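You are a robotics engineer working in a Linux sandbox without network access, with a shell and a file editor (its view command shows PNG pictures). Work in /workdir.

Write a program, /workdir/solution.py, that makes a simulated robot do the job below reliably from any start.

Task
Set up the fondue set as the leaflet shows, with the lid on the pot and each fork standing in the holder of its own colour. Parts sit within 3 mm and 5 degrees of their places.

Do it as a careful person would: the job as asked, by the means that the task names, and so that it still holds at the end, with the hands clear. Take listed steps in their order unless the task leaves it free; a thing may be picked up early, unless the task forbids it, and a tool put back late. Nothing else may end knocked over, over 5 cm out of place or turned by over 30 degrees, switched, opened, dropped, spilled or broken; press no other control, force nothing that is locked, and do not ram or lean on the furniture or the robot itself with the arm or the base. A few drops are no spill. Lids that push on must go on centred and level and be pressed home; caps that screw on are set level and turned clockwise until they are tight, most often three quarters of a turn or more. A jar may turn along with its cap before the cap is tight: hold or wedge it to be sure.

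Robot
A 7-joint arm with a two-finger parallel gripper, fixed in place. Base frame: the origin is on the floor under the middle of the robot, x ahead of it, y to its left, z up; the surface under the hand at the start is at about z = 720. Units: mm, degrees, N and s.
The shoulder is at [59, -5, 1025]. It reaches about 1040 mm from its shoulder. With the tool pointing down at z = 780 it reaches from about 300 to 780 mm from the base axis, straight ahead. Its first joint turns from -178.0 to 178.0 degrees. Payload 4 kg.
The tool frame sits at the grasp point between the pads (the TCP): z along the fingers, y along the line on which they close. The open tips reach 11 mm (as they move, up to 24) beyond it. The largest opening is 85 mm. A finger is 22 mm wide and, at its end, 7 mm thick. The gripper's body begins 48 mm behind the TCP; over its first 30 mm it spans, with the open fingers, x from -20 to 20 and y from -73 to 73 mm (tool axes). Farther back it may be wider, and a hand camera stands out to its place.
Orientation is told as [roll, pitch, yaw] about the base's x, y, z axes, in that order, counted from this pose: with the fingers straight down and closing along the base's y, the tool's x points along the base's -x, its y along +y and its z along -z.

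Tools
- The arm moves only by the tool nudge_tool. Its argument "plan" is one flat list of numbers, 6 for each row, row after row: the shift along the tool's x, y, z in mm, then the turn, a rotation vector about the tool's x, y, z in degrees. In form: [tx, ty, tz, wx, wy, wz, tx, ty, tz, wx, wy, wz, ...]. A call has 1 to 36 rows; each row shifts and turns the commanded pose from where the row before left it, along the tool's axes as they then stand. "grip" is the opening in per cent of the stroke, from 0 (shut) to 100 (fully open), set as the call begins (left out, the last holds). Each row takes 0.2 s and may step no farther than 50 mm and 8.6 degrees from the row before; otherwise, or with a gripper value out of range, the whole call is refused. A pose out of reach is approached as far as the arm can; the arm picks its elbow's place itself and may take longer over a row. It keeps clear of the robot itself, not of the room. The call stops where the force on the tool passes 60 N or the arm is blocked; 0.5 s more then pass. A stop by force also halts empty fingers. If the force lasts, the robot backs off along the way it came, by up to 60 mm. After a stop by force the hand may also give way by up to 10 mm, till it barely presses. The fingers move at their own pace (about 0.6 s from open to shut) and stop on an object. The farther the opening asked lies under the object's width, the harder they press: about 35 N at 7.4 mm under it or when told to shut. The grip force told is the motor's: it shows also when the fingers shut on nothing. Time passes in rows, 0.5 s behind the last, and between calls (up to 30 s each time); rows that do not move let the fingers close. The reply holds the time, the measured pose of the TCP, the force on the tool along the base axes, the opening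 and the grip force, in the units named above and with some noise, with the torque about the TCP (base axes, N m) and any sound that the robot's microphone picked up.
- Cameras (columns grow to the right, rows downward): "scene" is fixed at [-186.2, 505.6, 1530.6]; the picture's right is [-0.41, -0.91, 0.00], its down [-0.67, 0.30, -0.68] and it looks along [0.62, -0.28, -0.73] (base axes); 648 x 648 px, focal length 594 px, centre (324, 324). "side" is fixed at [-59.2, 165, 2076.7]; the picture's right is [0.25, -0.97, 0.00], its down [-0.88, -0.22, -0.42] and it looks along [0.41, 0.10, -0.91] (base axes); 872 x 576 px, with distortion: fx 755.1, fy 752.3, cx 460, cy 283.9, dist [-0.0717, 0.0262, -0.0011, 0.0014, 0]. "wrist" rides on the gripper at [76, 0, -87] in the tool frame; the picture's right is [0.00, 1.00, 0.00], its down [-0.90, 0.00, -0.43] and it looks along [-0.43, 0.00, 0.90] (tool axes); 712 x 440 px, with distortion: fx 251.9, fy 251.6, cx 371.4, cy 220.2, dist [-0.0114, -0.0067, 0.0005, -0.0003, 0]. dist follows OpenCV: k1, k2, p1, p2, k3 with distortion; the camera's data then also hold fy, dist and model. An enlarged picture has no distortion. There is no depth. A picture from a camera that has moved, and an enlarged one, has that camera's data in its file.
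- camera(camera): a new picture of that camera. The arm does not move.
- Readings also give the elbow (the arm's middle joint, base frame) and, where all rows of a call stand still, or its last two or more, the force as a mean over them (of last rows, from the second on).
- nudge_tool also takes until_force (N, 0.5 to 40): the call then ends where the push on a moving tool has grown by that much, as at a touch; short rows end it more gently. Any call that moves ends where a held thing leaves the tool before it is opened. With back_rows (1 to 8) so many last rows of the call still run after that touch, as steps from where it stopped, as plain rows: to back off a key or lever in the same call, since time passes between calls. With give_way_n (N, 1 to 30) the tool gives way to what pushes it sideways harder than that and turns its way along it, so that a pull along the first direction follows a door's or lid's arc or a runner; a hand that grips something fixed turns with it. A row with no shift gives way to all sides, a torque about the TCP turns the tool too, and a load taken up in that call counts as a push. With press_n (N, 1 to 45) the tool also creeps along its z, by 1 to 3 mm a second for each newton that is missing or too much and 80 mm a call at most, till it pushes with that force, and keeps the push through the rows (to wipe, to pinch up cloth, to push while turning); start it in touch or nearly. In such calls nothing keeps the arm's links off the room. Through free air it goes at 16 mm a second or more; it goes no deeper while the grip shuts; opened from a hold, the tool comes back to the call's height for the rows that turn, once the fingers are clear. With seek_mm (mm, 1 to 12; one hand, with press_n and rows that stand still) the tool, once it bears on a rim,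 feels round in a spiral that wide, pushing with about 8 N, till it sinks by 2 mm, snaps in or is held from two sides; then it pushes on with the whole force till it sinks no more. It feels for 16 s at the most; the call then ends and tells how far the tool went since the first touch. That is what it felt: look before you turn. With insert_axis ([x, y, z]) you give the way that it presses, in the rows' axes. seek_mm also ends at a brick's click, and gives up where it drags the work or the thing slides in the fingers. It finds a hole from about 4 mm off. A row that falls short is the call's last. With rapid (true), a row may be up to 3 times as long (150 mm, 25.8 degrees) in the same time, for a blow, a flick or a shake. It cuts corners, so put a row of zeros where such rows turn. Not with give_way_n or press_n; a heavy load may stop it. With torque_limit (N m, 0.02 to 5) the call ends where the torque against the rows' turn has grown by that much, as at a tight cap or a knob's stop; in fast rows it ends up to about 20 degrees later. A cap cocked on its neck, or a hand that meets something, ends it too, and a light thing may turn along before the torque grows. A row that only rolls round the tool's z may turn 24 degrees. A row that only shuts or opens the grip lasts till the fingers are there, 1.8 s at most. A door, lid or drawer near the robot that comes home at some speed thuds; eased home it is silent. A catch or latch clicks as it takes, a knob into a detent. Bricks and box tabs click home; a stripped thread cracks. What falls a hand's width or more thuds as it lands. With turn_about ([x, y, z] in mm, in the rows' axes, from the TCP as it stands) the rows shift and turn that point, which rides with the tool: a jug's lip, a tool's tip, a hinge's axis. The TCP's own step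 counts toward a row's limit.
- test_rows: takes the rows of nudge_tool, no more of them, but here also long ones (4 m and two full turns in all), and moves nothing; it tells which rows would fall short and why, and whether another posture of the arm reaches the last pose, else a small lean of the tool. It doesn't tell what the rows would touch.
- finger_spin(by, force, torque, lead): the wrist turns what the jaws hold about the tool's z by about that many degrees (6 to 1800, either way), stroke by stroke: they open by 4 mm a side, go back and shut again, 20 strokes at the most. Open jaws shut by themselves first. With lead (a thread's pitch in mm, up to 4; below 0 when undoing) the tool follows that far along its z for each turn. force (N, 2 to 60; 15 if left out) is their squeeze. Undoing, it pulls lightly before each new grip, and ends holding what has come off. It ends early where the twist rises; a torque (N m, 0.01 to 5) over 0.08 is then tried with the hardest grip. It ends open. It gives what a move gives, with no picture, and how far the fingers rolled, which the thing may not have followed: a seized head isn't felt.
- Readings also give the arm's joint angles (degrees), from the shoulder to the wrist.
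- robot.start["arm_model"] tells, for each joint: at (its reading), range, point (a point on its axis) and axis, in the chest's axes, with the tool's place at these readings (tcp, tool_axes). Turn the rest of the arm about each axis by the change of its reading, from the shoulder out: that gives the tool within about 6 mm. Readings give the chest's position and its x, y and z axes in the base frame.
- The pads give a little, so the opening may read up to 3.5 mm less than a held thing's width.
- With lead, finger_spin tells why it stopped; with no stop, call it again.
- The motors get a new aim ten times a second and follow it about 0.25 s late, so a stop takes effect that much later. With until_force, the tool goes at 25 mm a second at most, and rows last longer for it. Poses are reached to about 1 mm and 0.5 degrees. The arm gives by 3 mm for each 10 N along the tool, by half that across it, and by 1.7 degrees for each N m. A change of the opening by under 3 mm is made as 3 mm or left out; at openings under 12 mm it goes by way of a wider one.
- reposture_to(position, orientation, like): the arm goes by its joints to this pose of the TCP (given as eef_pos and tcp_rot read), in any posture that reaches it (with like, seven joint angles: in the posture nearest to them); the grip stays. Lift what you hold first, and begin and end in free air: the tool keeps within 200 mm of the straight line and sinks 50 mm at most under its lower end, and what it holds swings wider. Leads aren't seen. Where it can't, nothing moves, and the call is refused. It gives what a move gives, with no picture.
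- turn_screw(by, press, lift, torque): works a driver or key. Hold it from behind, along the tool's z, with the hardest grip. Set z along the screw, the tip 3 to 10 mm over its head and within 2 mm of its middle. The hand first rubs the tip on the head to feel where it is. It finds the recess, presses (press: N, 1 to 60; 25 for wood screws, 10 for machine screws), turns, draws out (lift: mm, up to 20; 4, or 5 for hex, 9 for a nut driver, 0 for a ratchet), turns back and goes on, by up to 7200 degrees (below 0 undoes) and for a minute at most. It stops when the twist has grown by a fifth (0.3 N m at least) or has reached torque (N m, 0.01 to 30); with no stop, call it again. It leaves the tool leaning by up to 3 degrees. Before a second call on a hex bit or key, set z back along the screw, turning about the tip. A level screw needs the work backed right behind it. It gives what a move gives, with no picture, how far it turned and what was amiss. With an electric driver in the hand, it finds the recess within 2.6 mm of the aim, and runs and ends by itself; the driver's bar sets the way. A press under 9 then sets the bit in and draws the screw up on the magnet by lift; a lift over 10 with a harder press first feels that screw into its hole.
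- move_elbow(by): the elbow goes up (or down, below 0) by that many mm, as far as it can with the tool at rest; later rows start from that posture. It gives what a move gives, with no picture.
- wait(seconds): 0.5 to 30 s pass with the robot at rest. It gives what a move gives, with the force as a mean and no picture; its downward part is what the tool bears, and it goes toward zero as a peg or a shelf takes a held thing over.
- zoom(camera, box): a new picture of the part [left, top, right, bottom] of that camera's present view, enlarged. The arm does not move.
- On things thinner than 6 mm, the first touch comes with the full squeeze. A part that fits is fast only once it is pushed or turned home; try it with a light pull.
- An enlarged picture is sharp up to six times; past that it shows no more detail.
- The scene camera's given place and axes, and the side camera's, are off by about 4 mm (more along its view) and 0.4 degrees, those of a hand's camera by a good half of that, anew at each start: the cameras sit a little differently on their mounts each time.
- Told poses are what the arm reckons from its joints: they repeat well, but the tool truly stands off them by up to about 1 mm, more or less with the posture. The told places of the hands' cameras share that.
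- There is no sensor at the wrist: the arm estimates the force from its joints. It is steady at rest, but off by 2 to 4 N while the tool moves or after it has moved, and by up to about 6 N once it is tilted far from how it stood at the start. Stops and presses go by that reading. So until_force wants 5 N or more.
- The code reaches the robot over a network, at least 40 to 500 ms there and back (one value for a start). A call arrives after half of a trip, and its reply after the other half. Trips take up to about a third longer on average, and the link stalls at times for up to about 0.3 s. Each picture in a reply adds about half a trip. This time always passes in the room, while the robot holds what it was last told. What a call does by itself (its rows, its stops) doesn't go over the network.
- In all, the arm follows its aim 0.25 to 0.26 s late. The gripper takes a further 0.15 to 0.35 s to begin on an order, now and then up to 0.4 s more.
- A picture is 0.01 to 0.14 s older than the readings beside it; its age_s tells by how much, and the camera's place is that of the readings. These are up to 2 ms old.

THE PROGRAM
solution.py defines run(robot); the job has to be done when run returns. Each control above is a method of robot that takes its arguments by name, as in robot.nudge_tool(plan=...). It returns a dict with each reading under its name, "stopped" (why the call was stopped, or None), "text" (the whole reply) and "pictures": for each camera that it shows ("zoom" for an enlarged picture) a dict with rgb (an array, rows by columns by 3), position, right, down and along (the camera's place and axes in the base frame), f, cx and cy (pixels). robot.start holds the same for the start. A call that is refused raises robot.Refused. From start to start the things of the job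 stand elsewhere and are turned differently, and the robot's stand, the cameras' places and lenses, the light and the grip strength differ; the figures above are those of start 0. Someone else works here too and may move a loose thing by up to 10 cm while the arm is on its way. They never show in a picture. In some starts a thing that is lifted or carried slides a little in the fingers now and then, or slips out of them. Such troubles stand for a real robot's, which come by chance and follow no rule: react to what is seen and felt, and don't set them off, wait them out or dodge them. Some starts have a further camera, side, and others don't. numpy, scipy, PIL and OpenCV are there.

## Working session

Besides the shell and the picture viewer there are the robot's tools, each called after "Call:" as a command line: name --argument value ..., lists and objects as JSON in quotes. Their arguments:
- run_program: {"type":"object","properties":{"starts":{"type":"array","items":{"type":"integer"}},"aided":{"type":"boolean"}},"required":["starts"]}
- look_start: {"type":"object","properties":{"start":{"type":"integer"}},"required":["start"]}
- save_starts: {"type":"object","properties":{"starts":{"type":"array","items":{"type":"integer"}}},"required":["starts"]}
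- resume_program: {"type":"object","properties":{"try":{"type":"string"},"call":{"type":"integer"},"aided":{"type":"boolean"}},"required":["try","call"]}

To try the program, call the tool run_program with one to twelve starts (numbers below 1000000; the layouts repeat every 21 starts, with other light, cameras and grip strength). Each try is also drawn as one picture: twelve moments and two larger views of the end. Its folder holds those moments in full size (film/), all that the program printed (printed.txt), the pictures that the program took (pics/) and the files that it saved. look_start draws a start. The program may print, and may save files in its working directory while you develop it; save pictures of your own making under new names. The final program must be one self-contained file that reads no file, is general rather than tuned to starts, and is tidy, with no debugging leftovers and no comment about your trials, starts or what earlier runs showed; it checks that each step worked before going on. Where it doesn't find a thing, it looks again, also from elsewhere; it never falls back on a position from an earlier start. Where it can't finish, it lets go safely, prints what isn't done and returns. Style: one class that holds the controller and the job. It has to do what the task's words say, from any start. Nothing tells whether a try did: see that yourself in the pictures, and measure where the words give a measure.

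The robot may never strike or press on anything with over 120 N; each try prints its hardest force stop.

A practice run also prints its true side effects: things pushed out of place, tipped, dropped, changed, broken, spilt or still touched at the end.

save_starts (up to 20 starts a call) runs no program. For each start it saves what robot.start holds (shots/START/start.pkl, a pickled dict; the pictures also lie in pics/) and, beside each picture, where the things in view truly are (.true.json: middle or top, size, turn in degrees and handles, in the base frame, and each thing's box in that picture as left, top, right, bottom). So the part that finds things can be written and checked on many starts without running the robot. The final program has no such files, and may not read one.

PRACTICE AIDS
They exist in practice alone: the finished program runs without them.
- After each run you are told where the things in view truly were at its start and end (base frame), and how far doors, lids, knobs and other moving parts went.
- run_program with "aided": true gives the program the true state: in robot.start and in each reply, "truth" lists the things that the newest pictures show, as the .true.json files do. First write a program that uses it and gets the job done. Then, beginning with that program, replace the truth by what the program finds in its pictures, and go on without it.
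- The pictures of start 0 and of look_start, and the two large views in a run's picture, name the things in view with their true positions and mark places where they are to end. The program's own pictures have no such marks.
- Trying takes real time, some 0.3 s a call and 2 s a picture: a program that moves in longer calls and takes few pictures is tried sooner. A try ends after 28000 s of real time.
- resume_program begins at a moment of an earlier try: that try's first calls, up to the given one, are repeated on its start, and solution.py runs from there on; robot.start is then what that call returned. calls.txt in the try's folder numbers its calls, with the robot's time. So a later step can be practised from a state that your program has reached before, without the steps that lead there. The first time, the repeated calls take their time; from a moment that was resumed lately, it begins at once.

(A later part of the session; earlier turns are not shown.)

View /workdir/v/ov0.png

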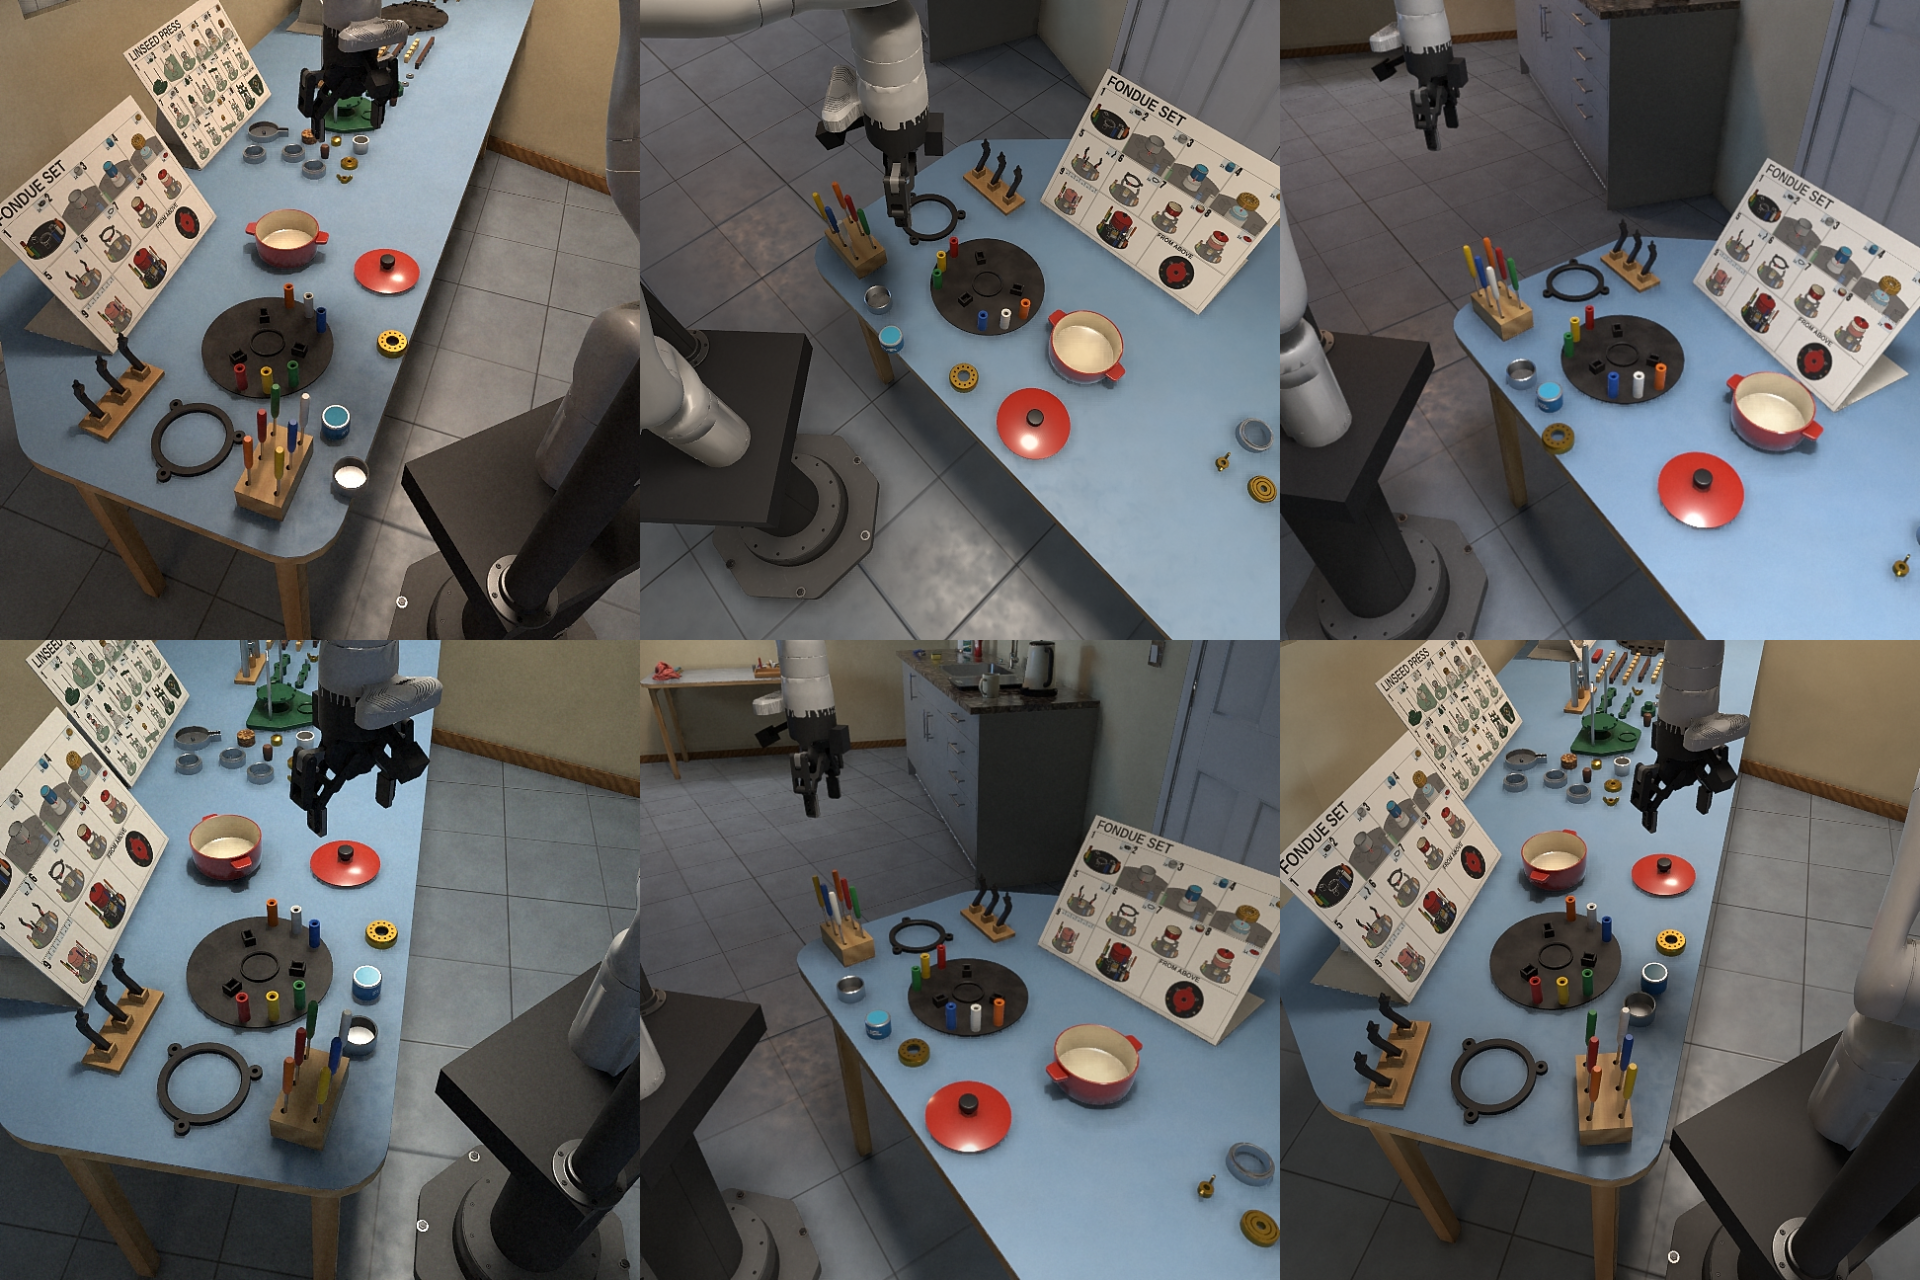

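View /workdir/v/ov6.png

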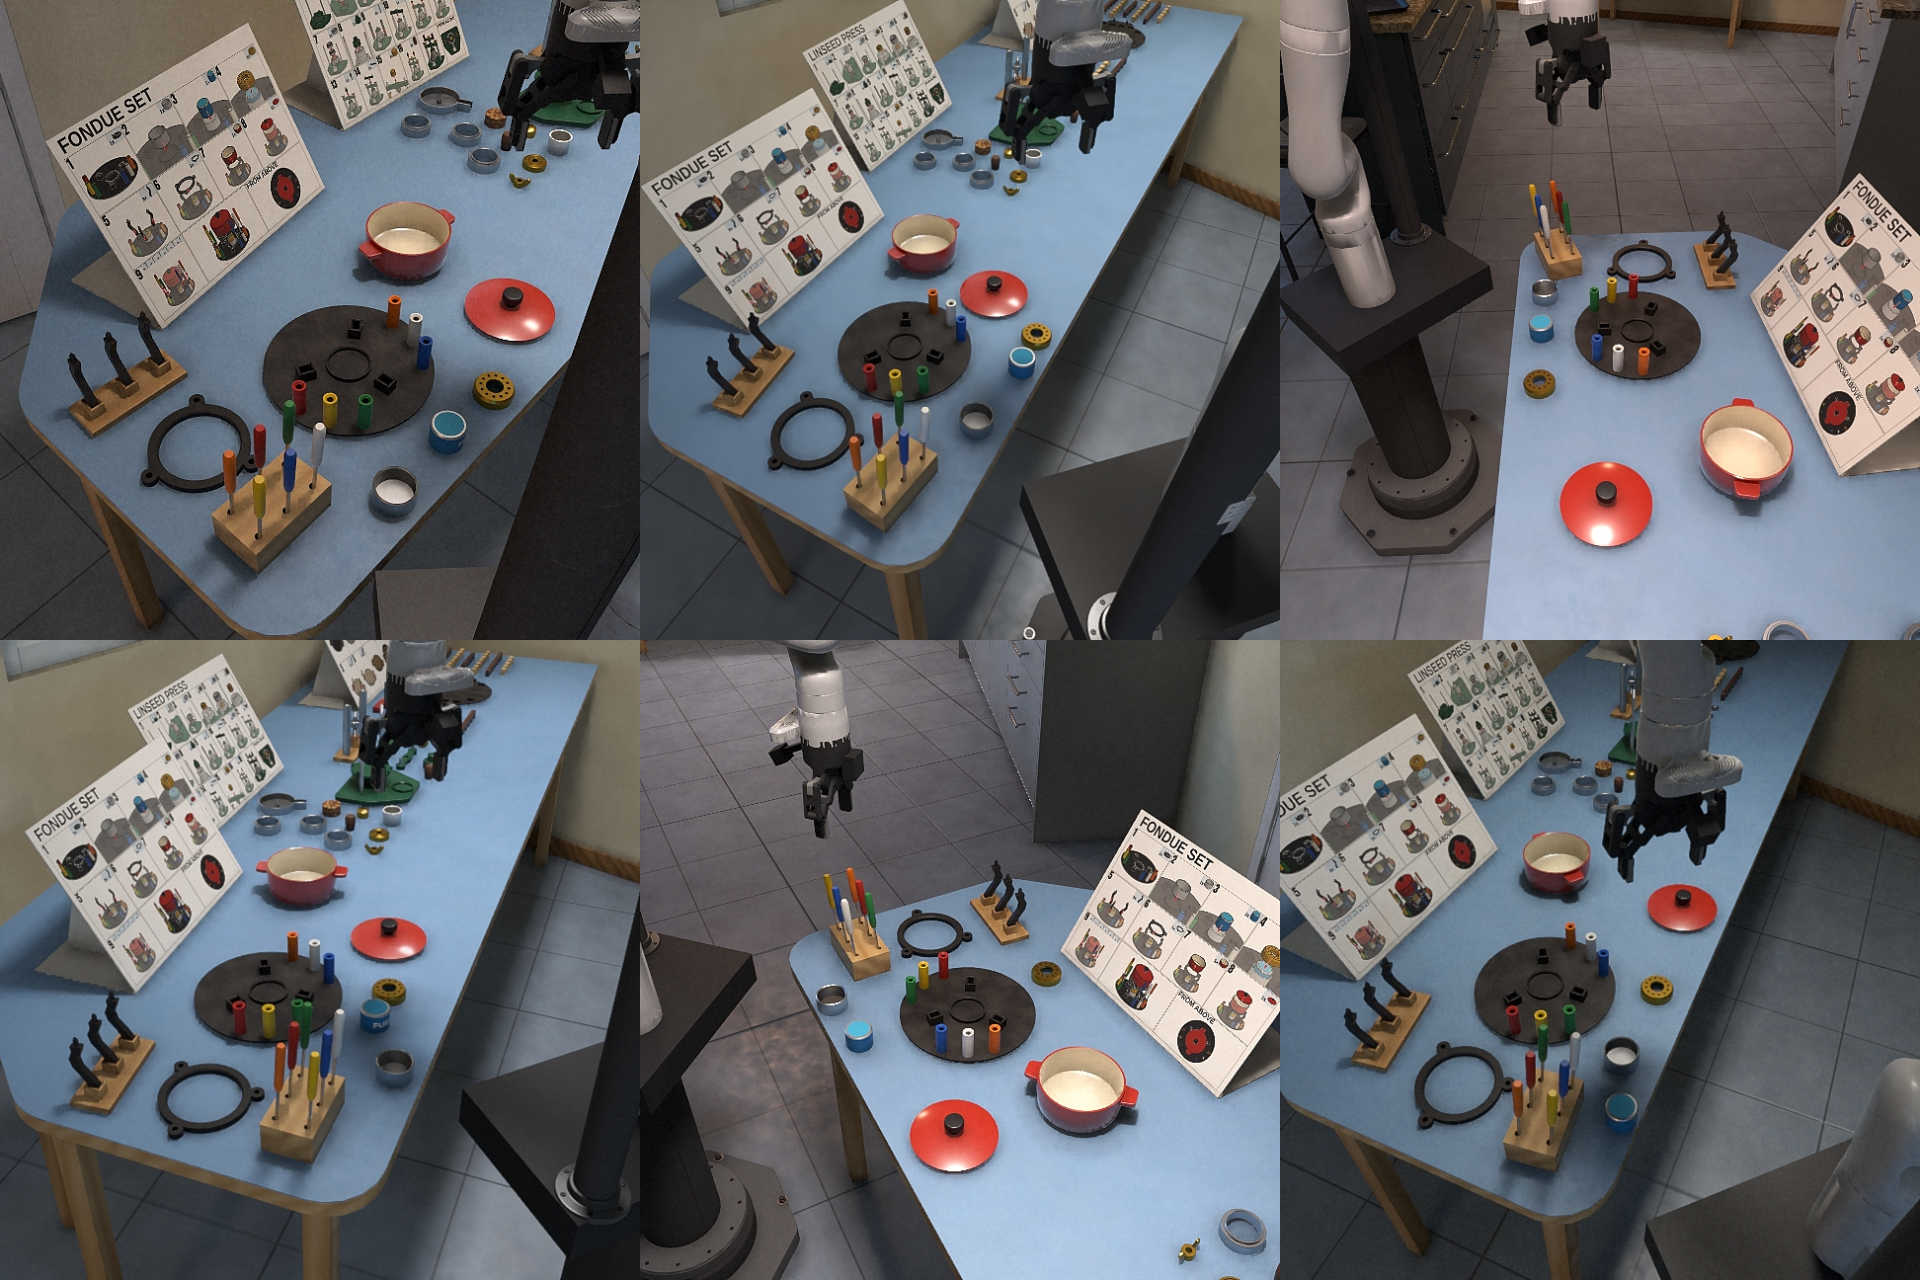

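View /workdir/v/ov12.png

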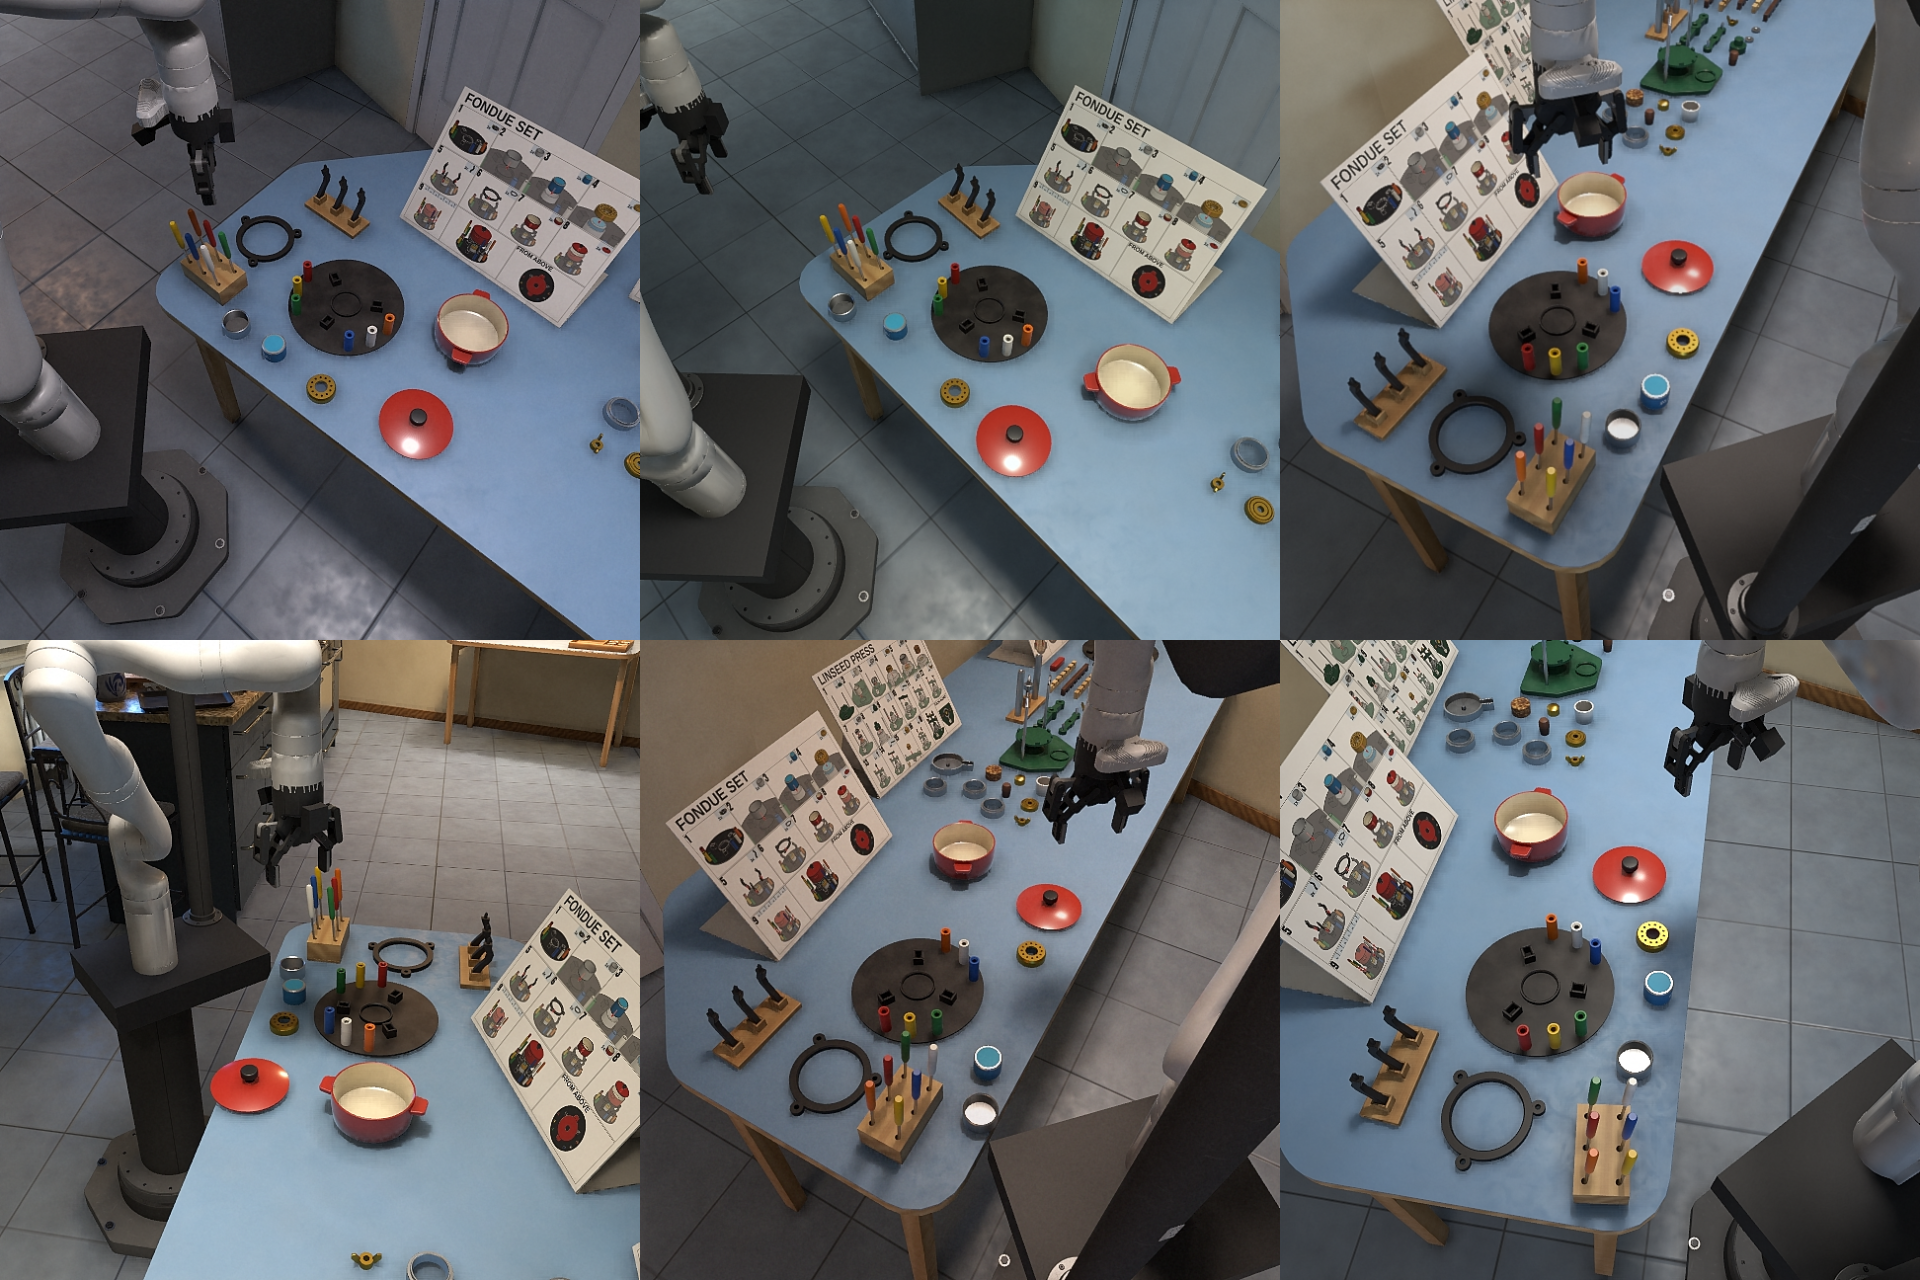

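```bash
cd /workdir; cat > base_ex.py <<'E'
import numpy as np, cv2, json, pickle, time
from scipy.spatial.transform import Rotation as Rot
R0=np.diag([-1.,1.,-1.])
def rot_of(rpy): return Rot.from_euler('xyz',rpy,degrees=True).as_matrix()@R0
def down(yaw): return rot_of([0,0,yaw])
class Ex:
    def __init__(s,robot):
        s.r=robot; s.last=robot.start; s.n=0
    def pose(s): return np.array(s.last['eef_pos'],float),rot_of(s.last['tcp_rot'])
    def rows(s,p,R,step=45,turn=8):
        p0,Ra=s.pose(); rv=Rot.from_matrix(Ra.T@R).as_rotvec()
        n=int(max(1,np.ceil(np.linalg.norm(p-p0)/step),np.ceil(np.degrees(np.linalg.norm(rv))/turn)))
        out=[]
        for i in range(n):
            Ri=Ra@Rot.from_rotvec(rv*i/n).as_matrix()
            out+=list(Ri.T@(p-p0)/n)+list(np.degrees(rv)/n)
        return [float(x) for x in out]
    def go(s,p,R=None,step=45,**k):
        p=np.array(p,float)
        if R is None: R=s.pose()[1]
        t=time.time()
        s.last=s.r.nudge_tool(plan=s.rows(p,R,step),**k)
        print('go',np.round(p,1),'->',s.last['eef_pos'],s.last['tcp_rot'],s.last['stopped'],s.last['ft_force'],s.last['grip_width'],s.last['clock'],s.last['joint angles'],list(s.last.get('pictures',{})),round(time.time()-t,2))
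        return s.last
    def save(s,name,pic):
        pickle.dump(dict(pic=pic,pos=s.last['eef_pos'],rot=s.last['tcp_rot']),open(name+'.pkl','wb'))
        cv2.imwrite(name+'.png',pic['rgb'][...,::-1])
    def zoom(s,name,cam,box):
        t=time.time()
        o=s.r.zoom(camera=cam,box=[int(b) for b in box]); p=o['pictures']['zoom']
        print('zoom',name,box,{k:(v if k!='rgb' else v.shape) for k,v in p.items()},round(time.time()-t,2))
        s.save(name,p); return p
    def cam(s,name,cam='wrist'):
        o=s.r.camera(camera=cam); p=o['pictures'][cam]; s.save(name,p); return p
E
cat base_ex.py > solution.py; cat >> solution.py <<'E'
def run(robot):
    e=Ex(robot)
    e.zoom('leaf','side',[270,10,520,260])
    e.zoom('leaf1','side',[285,90,400,190])
    e.zoom('leaf2','side',[385,25,500,125])
    e.zoom('leaf3','side',[315,140,440,240])
    e.zoom('leaf4','side',[400,90,515,190])
    o=e.go([520,300,1000],down(45))
    print(o['text'])
    print(o.keys())
    e.cam('w1')
    e.zoom('w1z','wrist',[250,0,490,240])
    o=e.go([520,330,900],down(45))
    e.cam('w2')
    e.zoom('w2z','wrist',[250,0,490,240])
E
```

```text
(no output)
```

Call:
run_program --starts '[0]' --aided true

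```text
start 0: the program ran to its end; ended at 6 s after 11 calls; force stops 0; side effects: none; picture: runs/003_start0/film.png
truly, at the start (base frame, mm): fondue stand base middle [479.0, 316.0, 749.0], turned -45.0 degrees; burner cup middle [179.0, 298.0, 734.0], turned -131.0 degrees; fuel tin middle [272.0, 278.0, 738.0], turned -45.0 degrees; flame collar middle [386.0, 113.0, 728.0], turned 76.0 degrees; bowed leg middle [443.0, 624.0, 781.0], turned 40.0 degrees; bowed leg middle [476.0, 584.0, 781.0], turned 40.0 degrees; bowed leg middle [510.0, 545.0, 781.0], turned 40.0 degrees; pot ring middle [342.0, 484.0, 725.0], turned -23.0 degrees; fondue pot middle [706.0, 185.0, 751.0], turned 53.0 degrees; pot lid middle [563.0, 28.0, 740.0], turned -28.0 degrees; red fondue fork middle [242.0, 407.0, 808.0], turned -45.0 degrees; yellow fondue fork middle [181.0, 407.0, 808.0], turned -45.0 degrees; green fondue fork middle [272.0, 377.0, 808.0], turned -45.0 degrees; blue fondue fork middle [211.0, 376.0, 808.0], turned -45.0 degrees; white fondue fork middle [241.0, 346.0, 808.0], turned -45.0 degrees; orange fondue fork middle [212.0, 438.0, 808.0], turned -45.0 degrees
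truly, at the end (base frame, mm): fondue stand base middle [479.0, 316.0, 749.0], turned -45.0 degrees; burner cup middle [179.0, 298.0, 734.0], turned -131.0 degrees; fuel tin middle [272.0, 278.0, 738.0], turned -45.0 degrees; flame collar middle [386.0, 113.0, 728.0], turned 76.0 degrees; bowed leg middle [443.0, 624.0, 781.0], turned 40.0 degrees; bowed leg middle [476.0, 584.0, 781.0], turned 40.0 degrees; bowed leg middle [510.0, 545.0, 781.0], turned 40.0 degrees; pot ring middle [342.0, 484.0, 725.0], turned -23.0 degrees; fondue pot middle [706.0, 185.0, 751.0], turned 53.0 degrees; pot lid middle [563.0, 28.0, 740.0], turned -28.0 degrees; red fondue fork middle [242.0, 407.0, 808.0], turned -45.0 degrees; yellow fondue fork middle [181.0, 407.0, 808.0], turned -45.0 degrees; green fondue fork middle [272.0, 377.0, 808.0], turned -45.0 degrees; blue fondue fork middle [211.0, 376.0, 808.0], turned -45.0 degrees; white fondue fork middle [241.0, 346.0, 808.0], turned -45.0 degrees; orange fondue fork middle [212.0, 438.0, 808.0], turned -45.0 degrees
, -0.9069]), 'f': 4278.6, 'cx': 1106.7, 'cy': 1111.7, 'age_s': 0.076, 'rgb': (577, 872, 3)} 0.81
zoom leaf2 [385, 25, 500, 125] {'position': array([ -59.2,  165. , 2076.7]), 'right': array([ 0.2454, -0.9694,  0.    ]), 'down': array([-0.8792, -0.2226, -0.4213]), 'along': array([ 0.4084,  0.1034, -0.9069]), 'f': 4267.6, 'cx': 536.4, 'cy': 1480.5, 'age_s': 0.119, 'rgb': (577, 872, 3)} 0.8
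zoom leaf3 [315, 140, 440, 240] {'position': array([ -59.2,  165. , 2076.7]), 'right': array([ 0.2454, -0.9694,  0.    ]), 'down': array([-0.8792, -0.2226, -0.4213]), 'along': array([ 0.4084,  0.1034, -0.9069]), 'f': 4312.1, 'cx': 909.4, 'cy': 828.6, 'age_s': 0.095, 'rgb': (577, 872, 3)} 0.7
zoom leaf4 [400, 90, 515, 190] {'position': array([ -59.2,  165. , 2076.7]), 'right': array([ 0.2454, -0.9694,  0.    ]), 'down': array([-0.8792, -0.2226, -0.4213]), 'along': array([ 0.4084,  0.1034, -0.9069]), 'f': 4304.5, 'cx': 450.9, 'cy': 1114.5, 'age_s': 0.072, 'rgb': (577, 872, 3)} 0.7
go [ 520.  300. 1000.] -> [519.8, 300.9, 999.1] [0.1, 0.1, 45.1] None [-0.8, -1.2, 0.9] 85.0 3.4 [10.5, 43.1, -49.1, 64.8, 31.1, 84.7, 171.2] [] 0.8
clock: 3.4
eef_pos: [519.8, 300.9, 999.1]
tcp_rot: [0.1, 0.1, 45.1]
ft_force: [-0.8, -1.2, 0.9]
wrist_torque: [0.26, -0.22, -0.07]
grip_width: 85.0
grasp_force: 0.1
joint angles: [10.5, 43.1, -49.1, 64.8, 31.1, 84.7, 171.2]
elbow: [341.1, 44.0, 1334.9]
joints allow a turn about the tool's z of: [360.0, -10.0]
chest position: [0.1, 0.0, 1024.7]
chest axes: [[1.0, 0.0, 0.0], [0.0, 1.0, -0.0001], [0.0, 0.0001, 1.0]]
dict_keys(['stopped', 'text', 'clock', 'eef_pos', 'tcp_rot', 'ft_force', 'wrist_torque', 'grip_width', 'grasp_force', 'joint angles', 'elbow', "joints allow a turn about the tool's z of", 'chest position', 'chest axes', 'truth', 'pictures'])
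zoom w1z [250, 0, 490, 240] {'position': array([ 465.6,  246.6, 1087.4]), 'right': array([-0.7067,  0.7075,  0.0045]), 'down': array([0.6388, 0.6354, 0.4338]), 'along': array([ 0.3041,  0.3094, -0.901 ]), 'f': 455.1, 'cx': 358.3, 'cy': 406.7, 'age_s': 0.024, 'rgb': (443, 712, 3)} 0.53
go [520. 330. 900.] -> [521.0, 329.3, 900.4] [-0.2, 0.0, 45.0] None [0.0, -0.8, 0.2] 85.0 5.3 [13.7, 49.8, -45.9, 71.5, 35.3, 72.7, 165.7] [] 0.58
zoom w2z [250, 0, 490, 240] {'position': array([465.9, 275.7, 987.7]), 'right': array([-0.7066,  0.7076, -0.0019]), 'down': array([0.6374, 0.6376, 0.4327]), 'along': array([ 0.3075,  0.3045, -0.9015]), 'f': 455.1, 'cx': 358.3, 'cy': 406.7, 'age_s': 0.049, 'rgb': (443, 712, 3)} 0.58
```

```bash
cd /workdir; ls runs/003_start0 runs/003_start0/*/; head -c 1500 runs/003_start0/printed.txt; cat runs/003_start0/calls.txt
```

```text
runs/003_start0:
calls.txt
film
film.png
leaf.pkl
leaf.png
leaf1.pkl
leaf1.png
leaf2.pkl
leaf2.png
leaf3.pkl
leaf3.png
leaf4.pkl
leaf4.png
pics
printed.txt
solution.py
w1.pkl
w1.png
w1z.pkl
w1z.png
w2.pkl
w2.png
w2z.pkl
w2z.png

runs/003_start0/film/:
00_0s.png
01_0s.png
02_0s.png
03_5s.png
04_5s.png
05_5s.png
06_5s.png
07_5s.png
08_5s.png
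09_6s.png
10_6s.png
11_6s.png

runs/003_start0/pics/:
000_scene.json
000_scene.png
000_side.json
000_side.png
000_wrist.json
000_wrist.png
001_zoom.json
001_zoom.png
002_zoom.json
002_zoom.png
003_zoom.json
003_zoom.png
004_zoom.json
004_zoom.png
005_zoom.json
005_zoom.png
007_wrist.json
007_wrist.png
008_zoom.json
008_zoom.png
011_wrist.json
011_wrist.png
012_zoom.json
012_zoom.png
zoom leaf [270, 10, 520, 260] {'position': array([ -59.2,  165. , 2076.7]), 'right': array([ 0.2454, -0.9694,  0.    ]), 'down': array([-0.8792, -0.2226, -0.4213]), 'along': array([ 0.4084,  0.1034, -0.9069]), 'f': 1712.0, 'cx': 586.0, 'cy': 631.3, 'age_s': 0.089, 'rgb': (577, 872, 3)} 0.98
zoom leaf1 [285, 90, 400, 190] {'position': array([ -59.2,  165. , 2076.7]), 'right': array([ 0.2454, -0.9694,  0.    ]), 'down': array([-0.8792, -0.2226, -0.4213]), 'along': array([ 0.4084,  0.1034, -0.9069]), 'f': 4278.6, 'cx': 1106.7, 'cy': 1111.7, 'age_s': 0.076, 'rgb': (577, 872, 3)} 0.81
zoom leaf2 [385, 25, 500, 125] {'position': array([ -59.2,  165. , 2076.7]), 'right': array([ 0.2454, -0.9694,  0.    ]), 'down': array([-0.8792, -0.2226, -0.4213]), 'along': array([ 0.4084,  0.1034, -0.9069]), 'f': 4267.6, 'cx': 536.4, 'cy': 1480.5, 'age_s': 0.119, 'rgb': (577, 872, 3)} 0.8
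zoom leaf3 [315, 140, 440, 240] {'position': array([ -59.2,  165. , 2076.7]), 'right': array([ 0.2454, -0.9694,  0.    ]), 'down': array([-0.8792, -0.2226, -0.4213]), 'along': array([ 0.4084,  0.1034, -0.9069]), 'f': 4312.1, 'cx': 909.4, 'cy': 828.6, 'age_s': 0.095, 'rgb': (577, 872, 3)} 0.7
zoom leaf4 [400, 90, 515, 190] {'position': array([ -59.2,  165. , 2076.7]), 'right': array([ 0.2454, -0.9694,  0.    ]), 'down': array([-0.8792, -0.2226, -0.4213]), 'along': array([ 0.4084,  0.1034, -0.9069]), 'f': 4304.5, 'cx': 450.9, 'cy': 1114.5, 'age_s': 0.072, 'rgb': (577, 872, 3)} 0.7
go [ 520.  300. 1000.] -> [519.8, 1 0.1 s zoom
2 0.5 s zoom
3 0.8 s zoom
4 1.1 s zoom
5 1.4 s zoom
6 3.4 s nudge_tool
7 3.6 s camera
8 3.9 s zoom
9 5.3 s nudge_tool
10 5.5 s camera
11 5.7 s zoom
```

View /workdir/runs/003_start0/leaf.png

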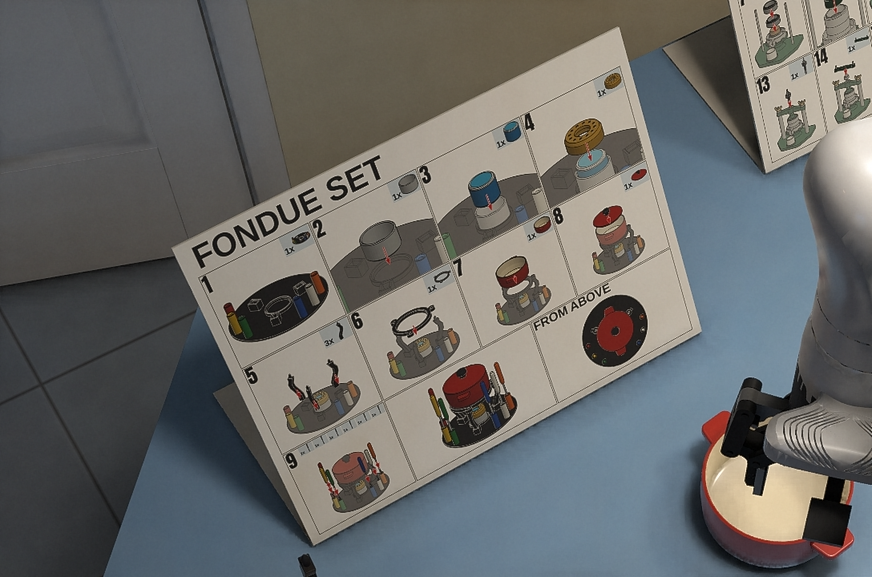

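```bash
cd /workdir; cat > mont.py <<'E'
import sys,cv2,numpy as np
out=sys.argv[1]; cols=int(sys.argv[2]); sc=float(sys.argv[3])
ims=[cv2.imread(f) for f in sys.argv[4:]]
ims=[cv2.resize(i,None,fx=sc,fy=sc,interpolation=cv2.INTER_AREA if sc<1 else cv2.INTER_CUBIC) for i in ims]
h=max(i.shape[0] for i in ims); w=max(i.shape[1] for i in ims)
rows=(len(ims)+cols-1)//cols
M=np.zeros((rows*h,cols*w,3),np.uint8)
for k,i in enumerate(ims):
    r,c=divmod(k,cols); M[r*h:r*h+i.shape[0],c*w:c*w+i.shape[1]]=i
    cv2.putText(M,'/'.join(sys.argv[4+k].split('/')[-2:])[-34:],(c*w+3,r*h+12),0,0.4,(0,255,255),1)
cv2.imwrite(out,M)
E
R=runs/003_start0; python3 mont.py v/a.png 2 1 $R/leaf[1-4].png; python3 mont.py v/b.png 2 1 $R/w1.png $R/w1z.png $R/w2.png $R/w2z.png
```

```text
(no output)
```

View /workdir/v/a.png

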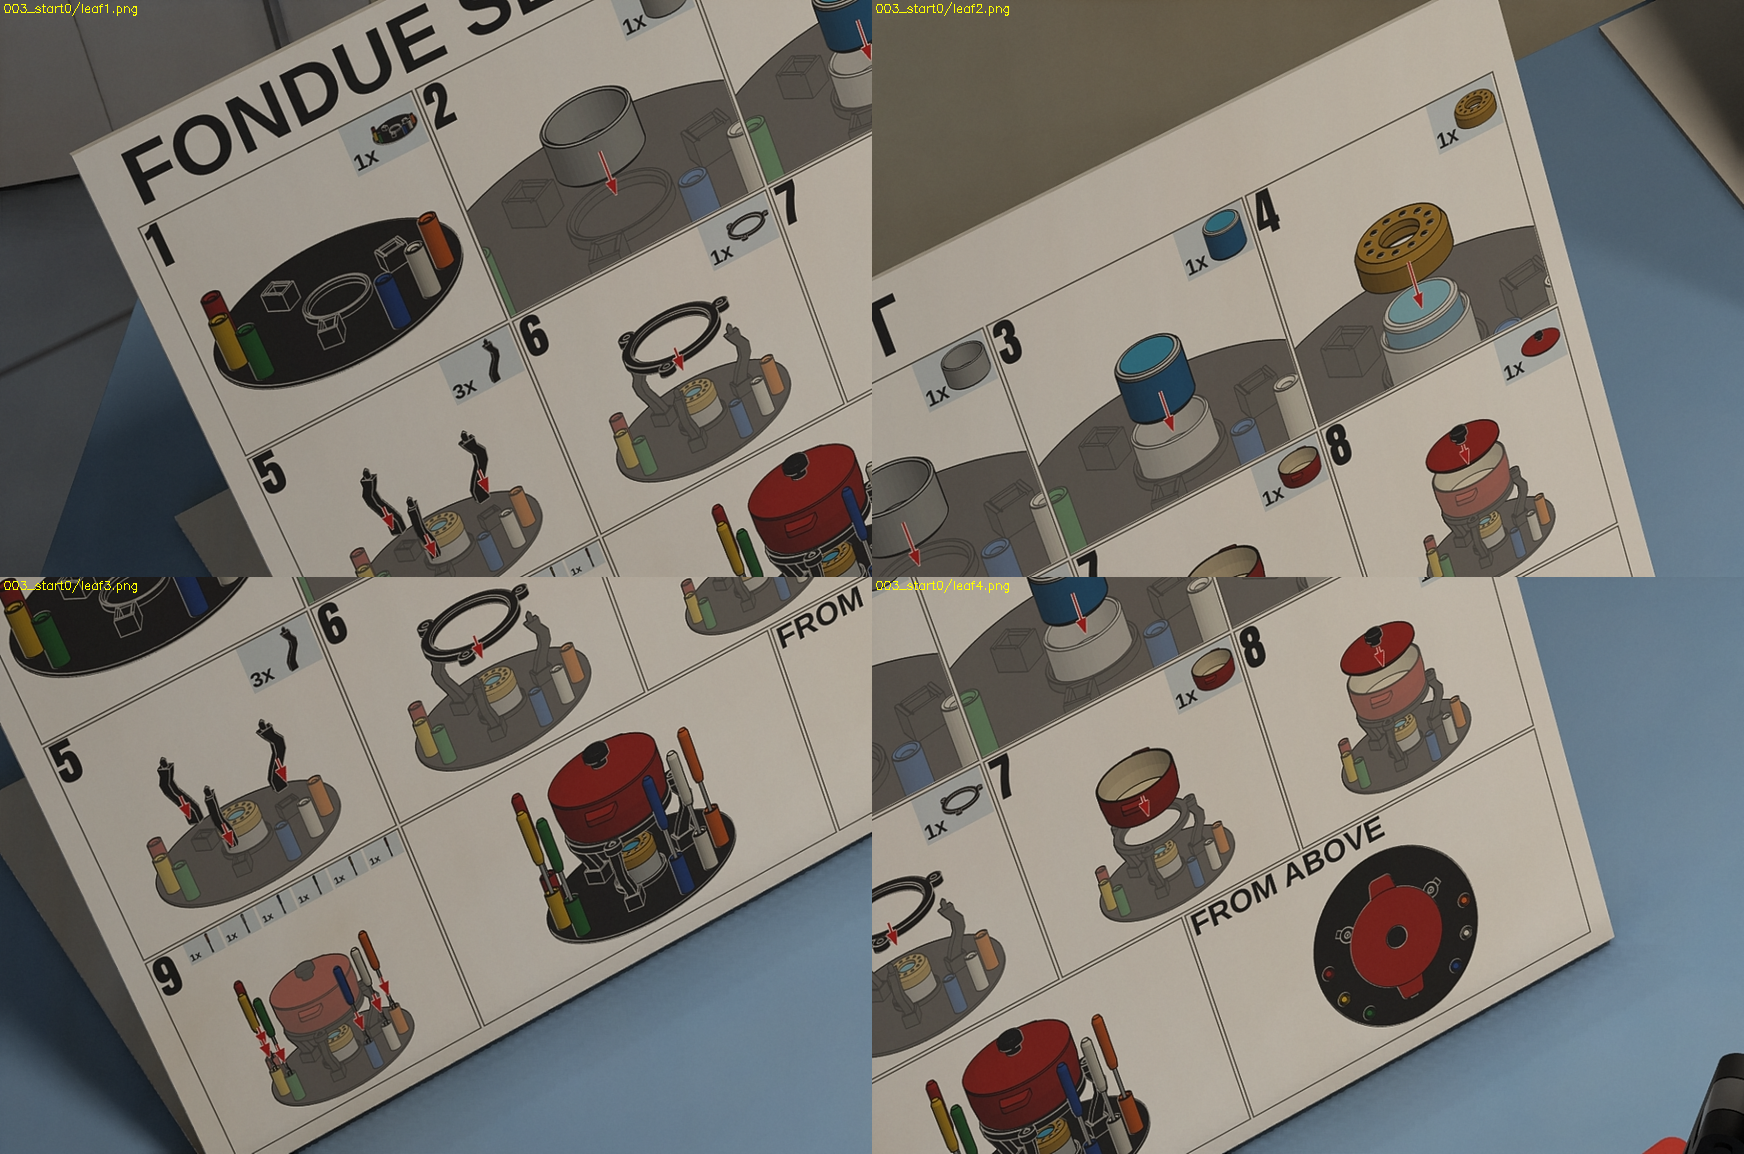

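View /workdir/v/b.png

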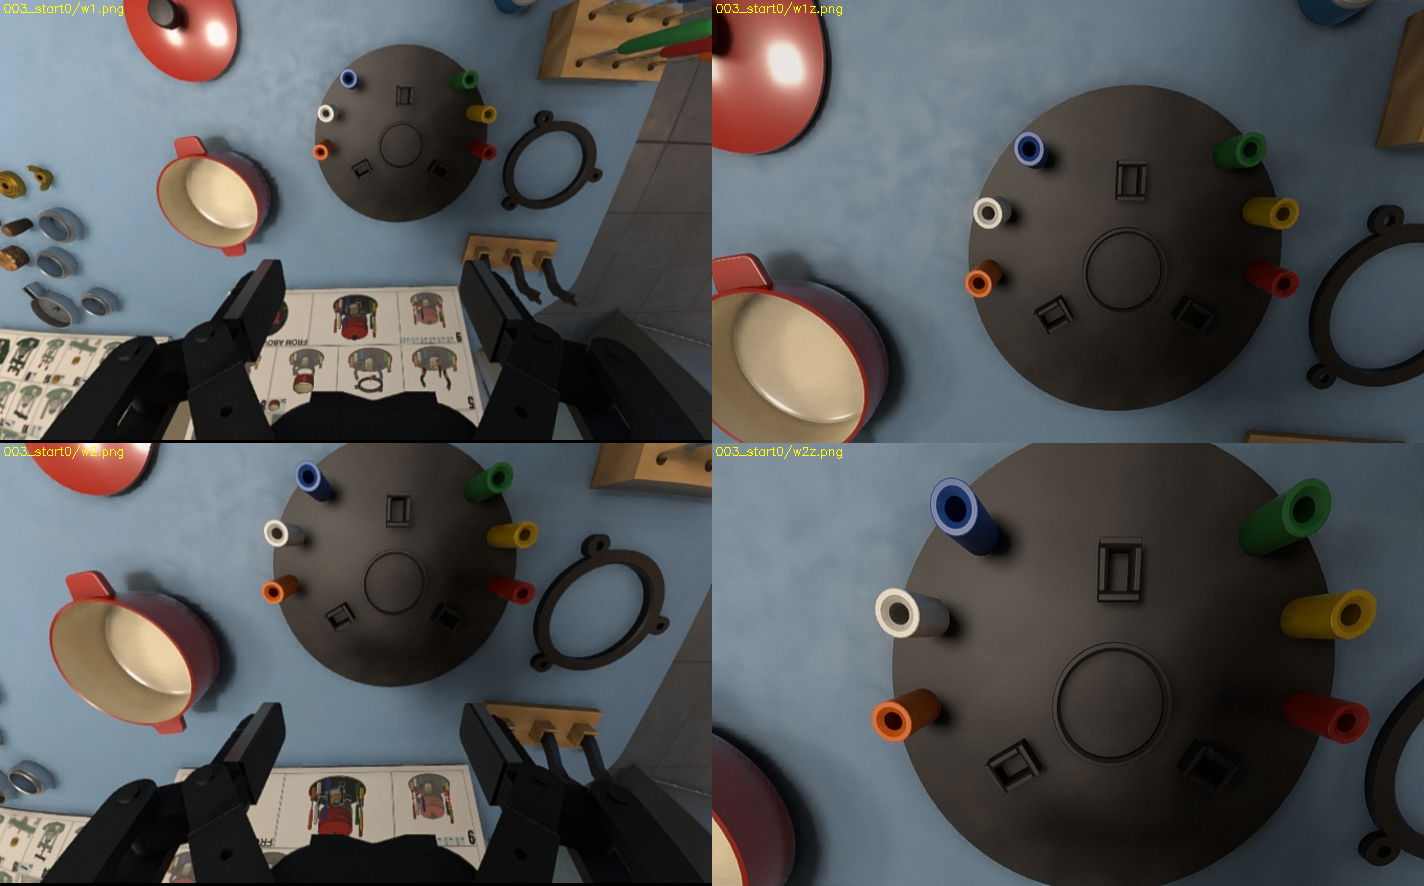

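```bash
cd /workdir; cat >> base_ex.py <<'E'
    def proj(s,P):
        p,R=s.pose(); c=p+R@np.array([76,0,-87.]); 
        ax=np.array([[0,1,0],[-0.9023,0,-0.431],[-0.431,0,0.9023]])
        q=ax@R.T@(np.array(P,float)-c)
        return 371.4+251.9*q[0]/q[2],220.2+251.6*q[1]/q[2],q[2]
    def shot(s,name,P,rad):
        u,v,d=s.proj(P); h=max(rad*252/d,36.7); w=h
        box=[max(0,u-w),max(0,v-h),min(712,u+w),min(440,v+h)]
        o=s.r.zoom(camera='wrist',box=[int(round(b)) for b in box]); p=o['pictures']['zoom']; s.save(name,p); return p
    def over(s,P,yaw,z,off=0,**k):
        R=down(yaw); p=np.array([P[0],P[1],z],float)-R[:,0]*(76-off)
        return s.go(p,R,**k)
E
cat base_ex.py > solution.py; cat >> solution.py <<'E'
def run(robot):
    e=Ex(robot)
    T={}
    for t in robot.start['truth']: T.setdefault(t['name'],[]).append(t['centre'])
    print(robot.start['truth'][0])
    B=[479,316,730]
    for k,yaw in enumerate([-45,-135,-225]):
        e.over(B,yaw,1000); e.shot(f'base_hi{k}',B,130)
        e.over(B,yaw,850,off=0); e.shot(f'base_lo{k}',B,70)
        e.over(B,yaw,1000)
    e.go([479,316,1000],down(-135))
    for name,key,rad,z in [('pot','fondue pot',95,880),('lid','pot lid',80,860),('collar','flame collar',35,800),('tin','fuel tin',35,820),('cup','burner cup',35,820),('ring','pot ring',85,920)]:
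        P=T[key][0]
        e.over(P,-135 if name not in('cup','tin') else -45,1000)
        e.over(P,-135 if name not in('cup','tin') else -45,z); e.shot(name+'0',P,rad)
        e.over(P,-135 if name not in('cup','tin') else -45,z,off=110); e.shot(name+'1',P,rad)
        e.over(P,-135 if name not in('cup','tin') else -45,1000,off=110)
    P=T['bowed leg'][1]
    e.go([440,540,1000],down(-50))
    e.over(P,-50,900,off=0); e.shot('leg0',P,70)
    e.over(P,-50,900,off=150); e.shot('leg1',P,70)
    e.over(P,-50,1000,off=150)
    P=[226,392,830]
    e.over(P,-45,1000,off=0); e.shot('fork0',P,70)
    e.over(P,-45,950,off=180); e.shot('fork1',P,90)
E
```

```text
(no output)
```

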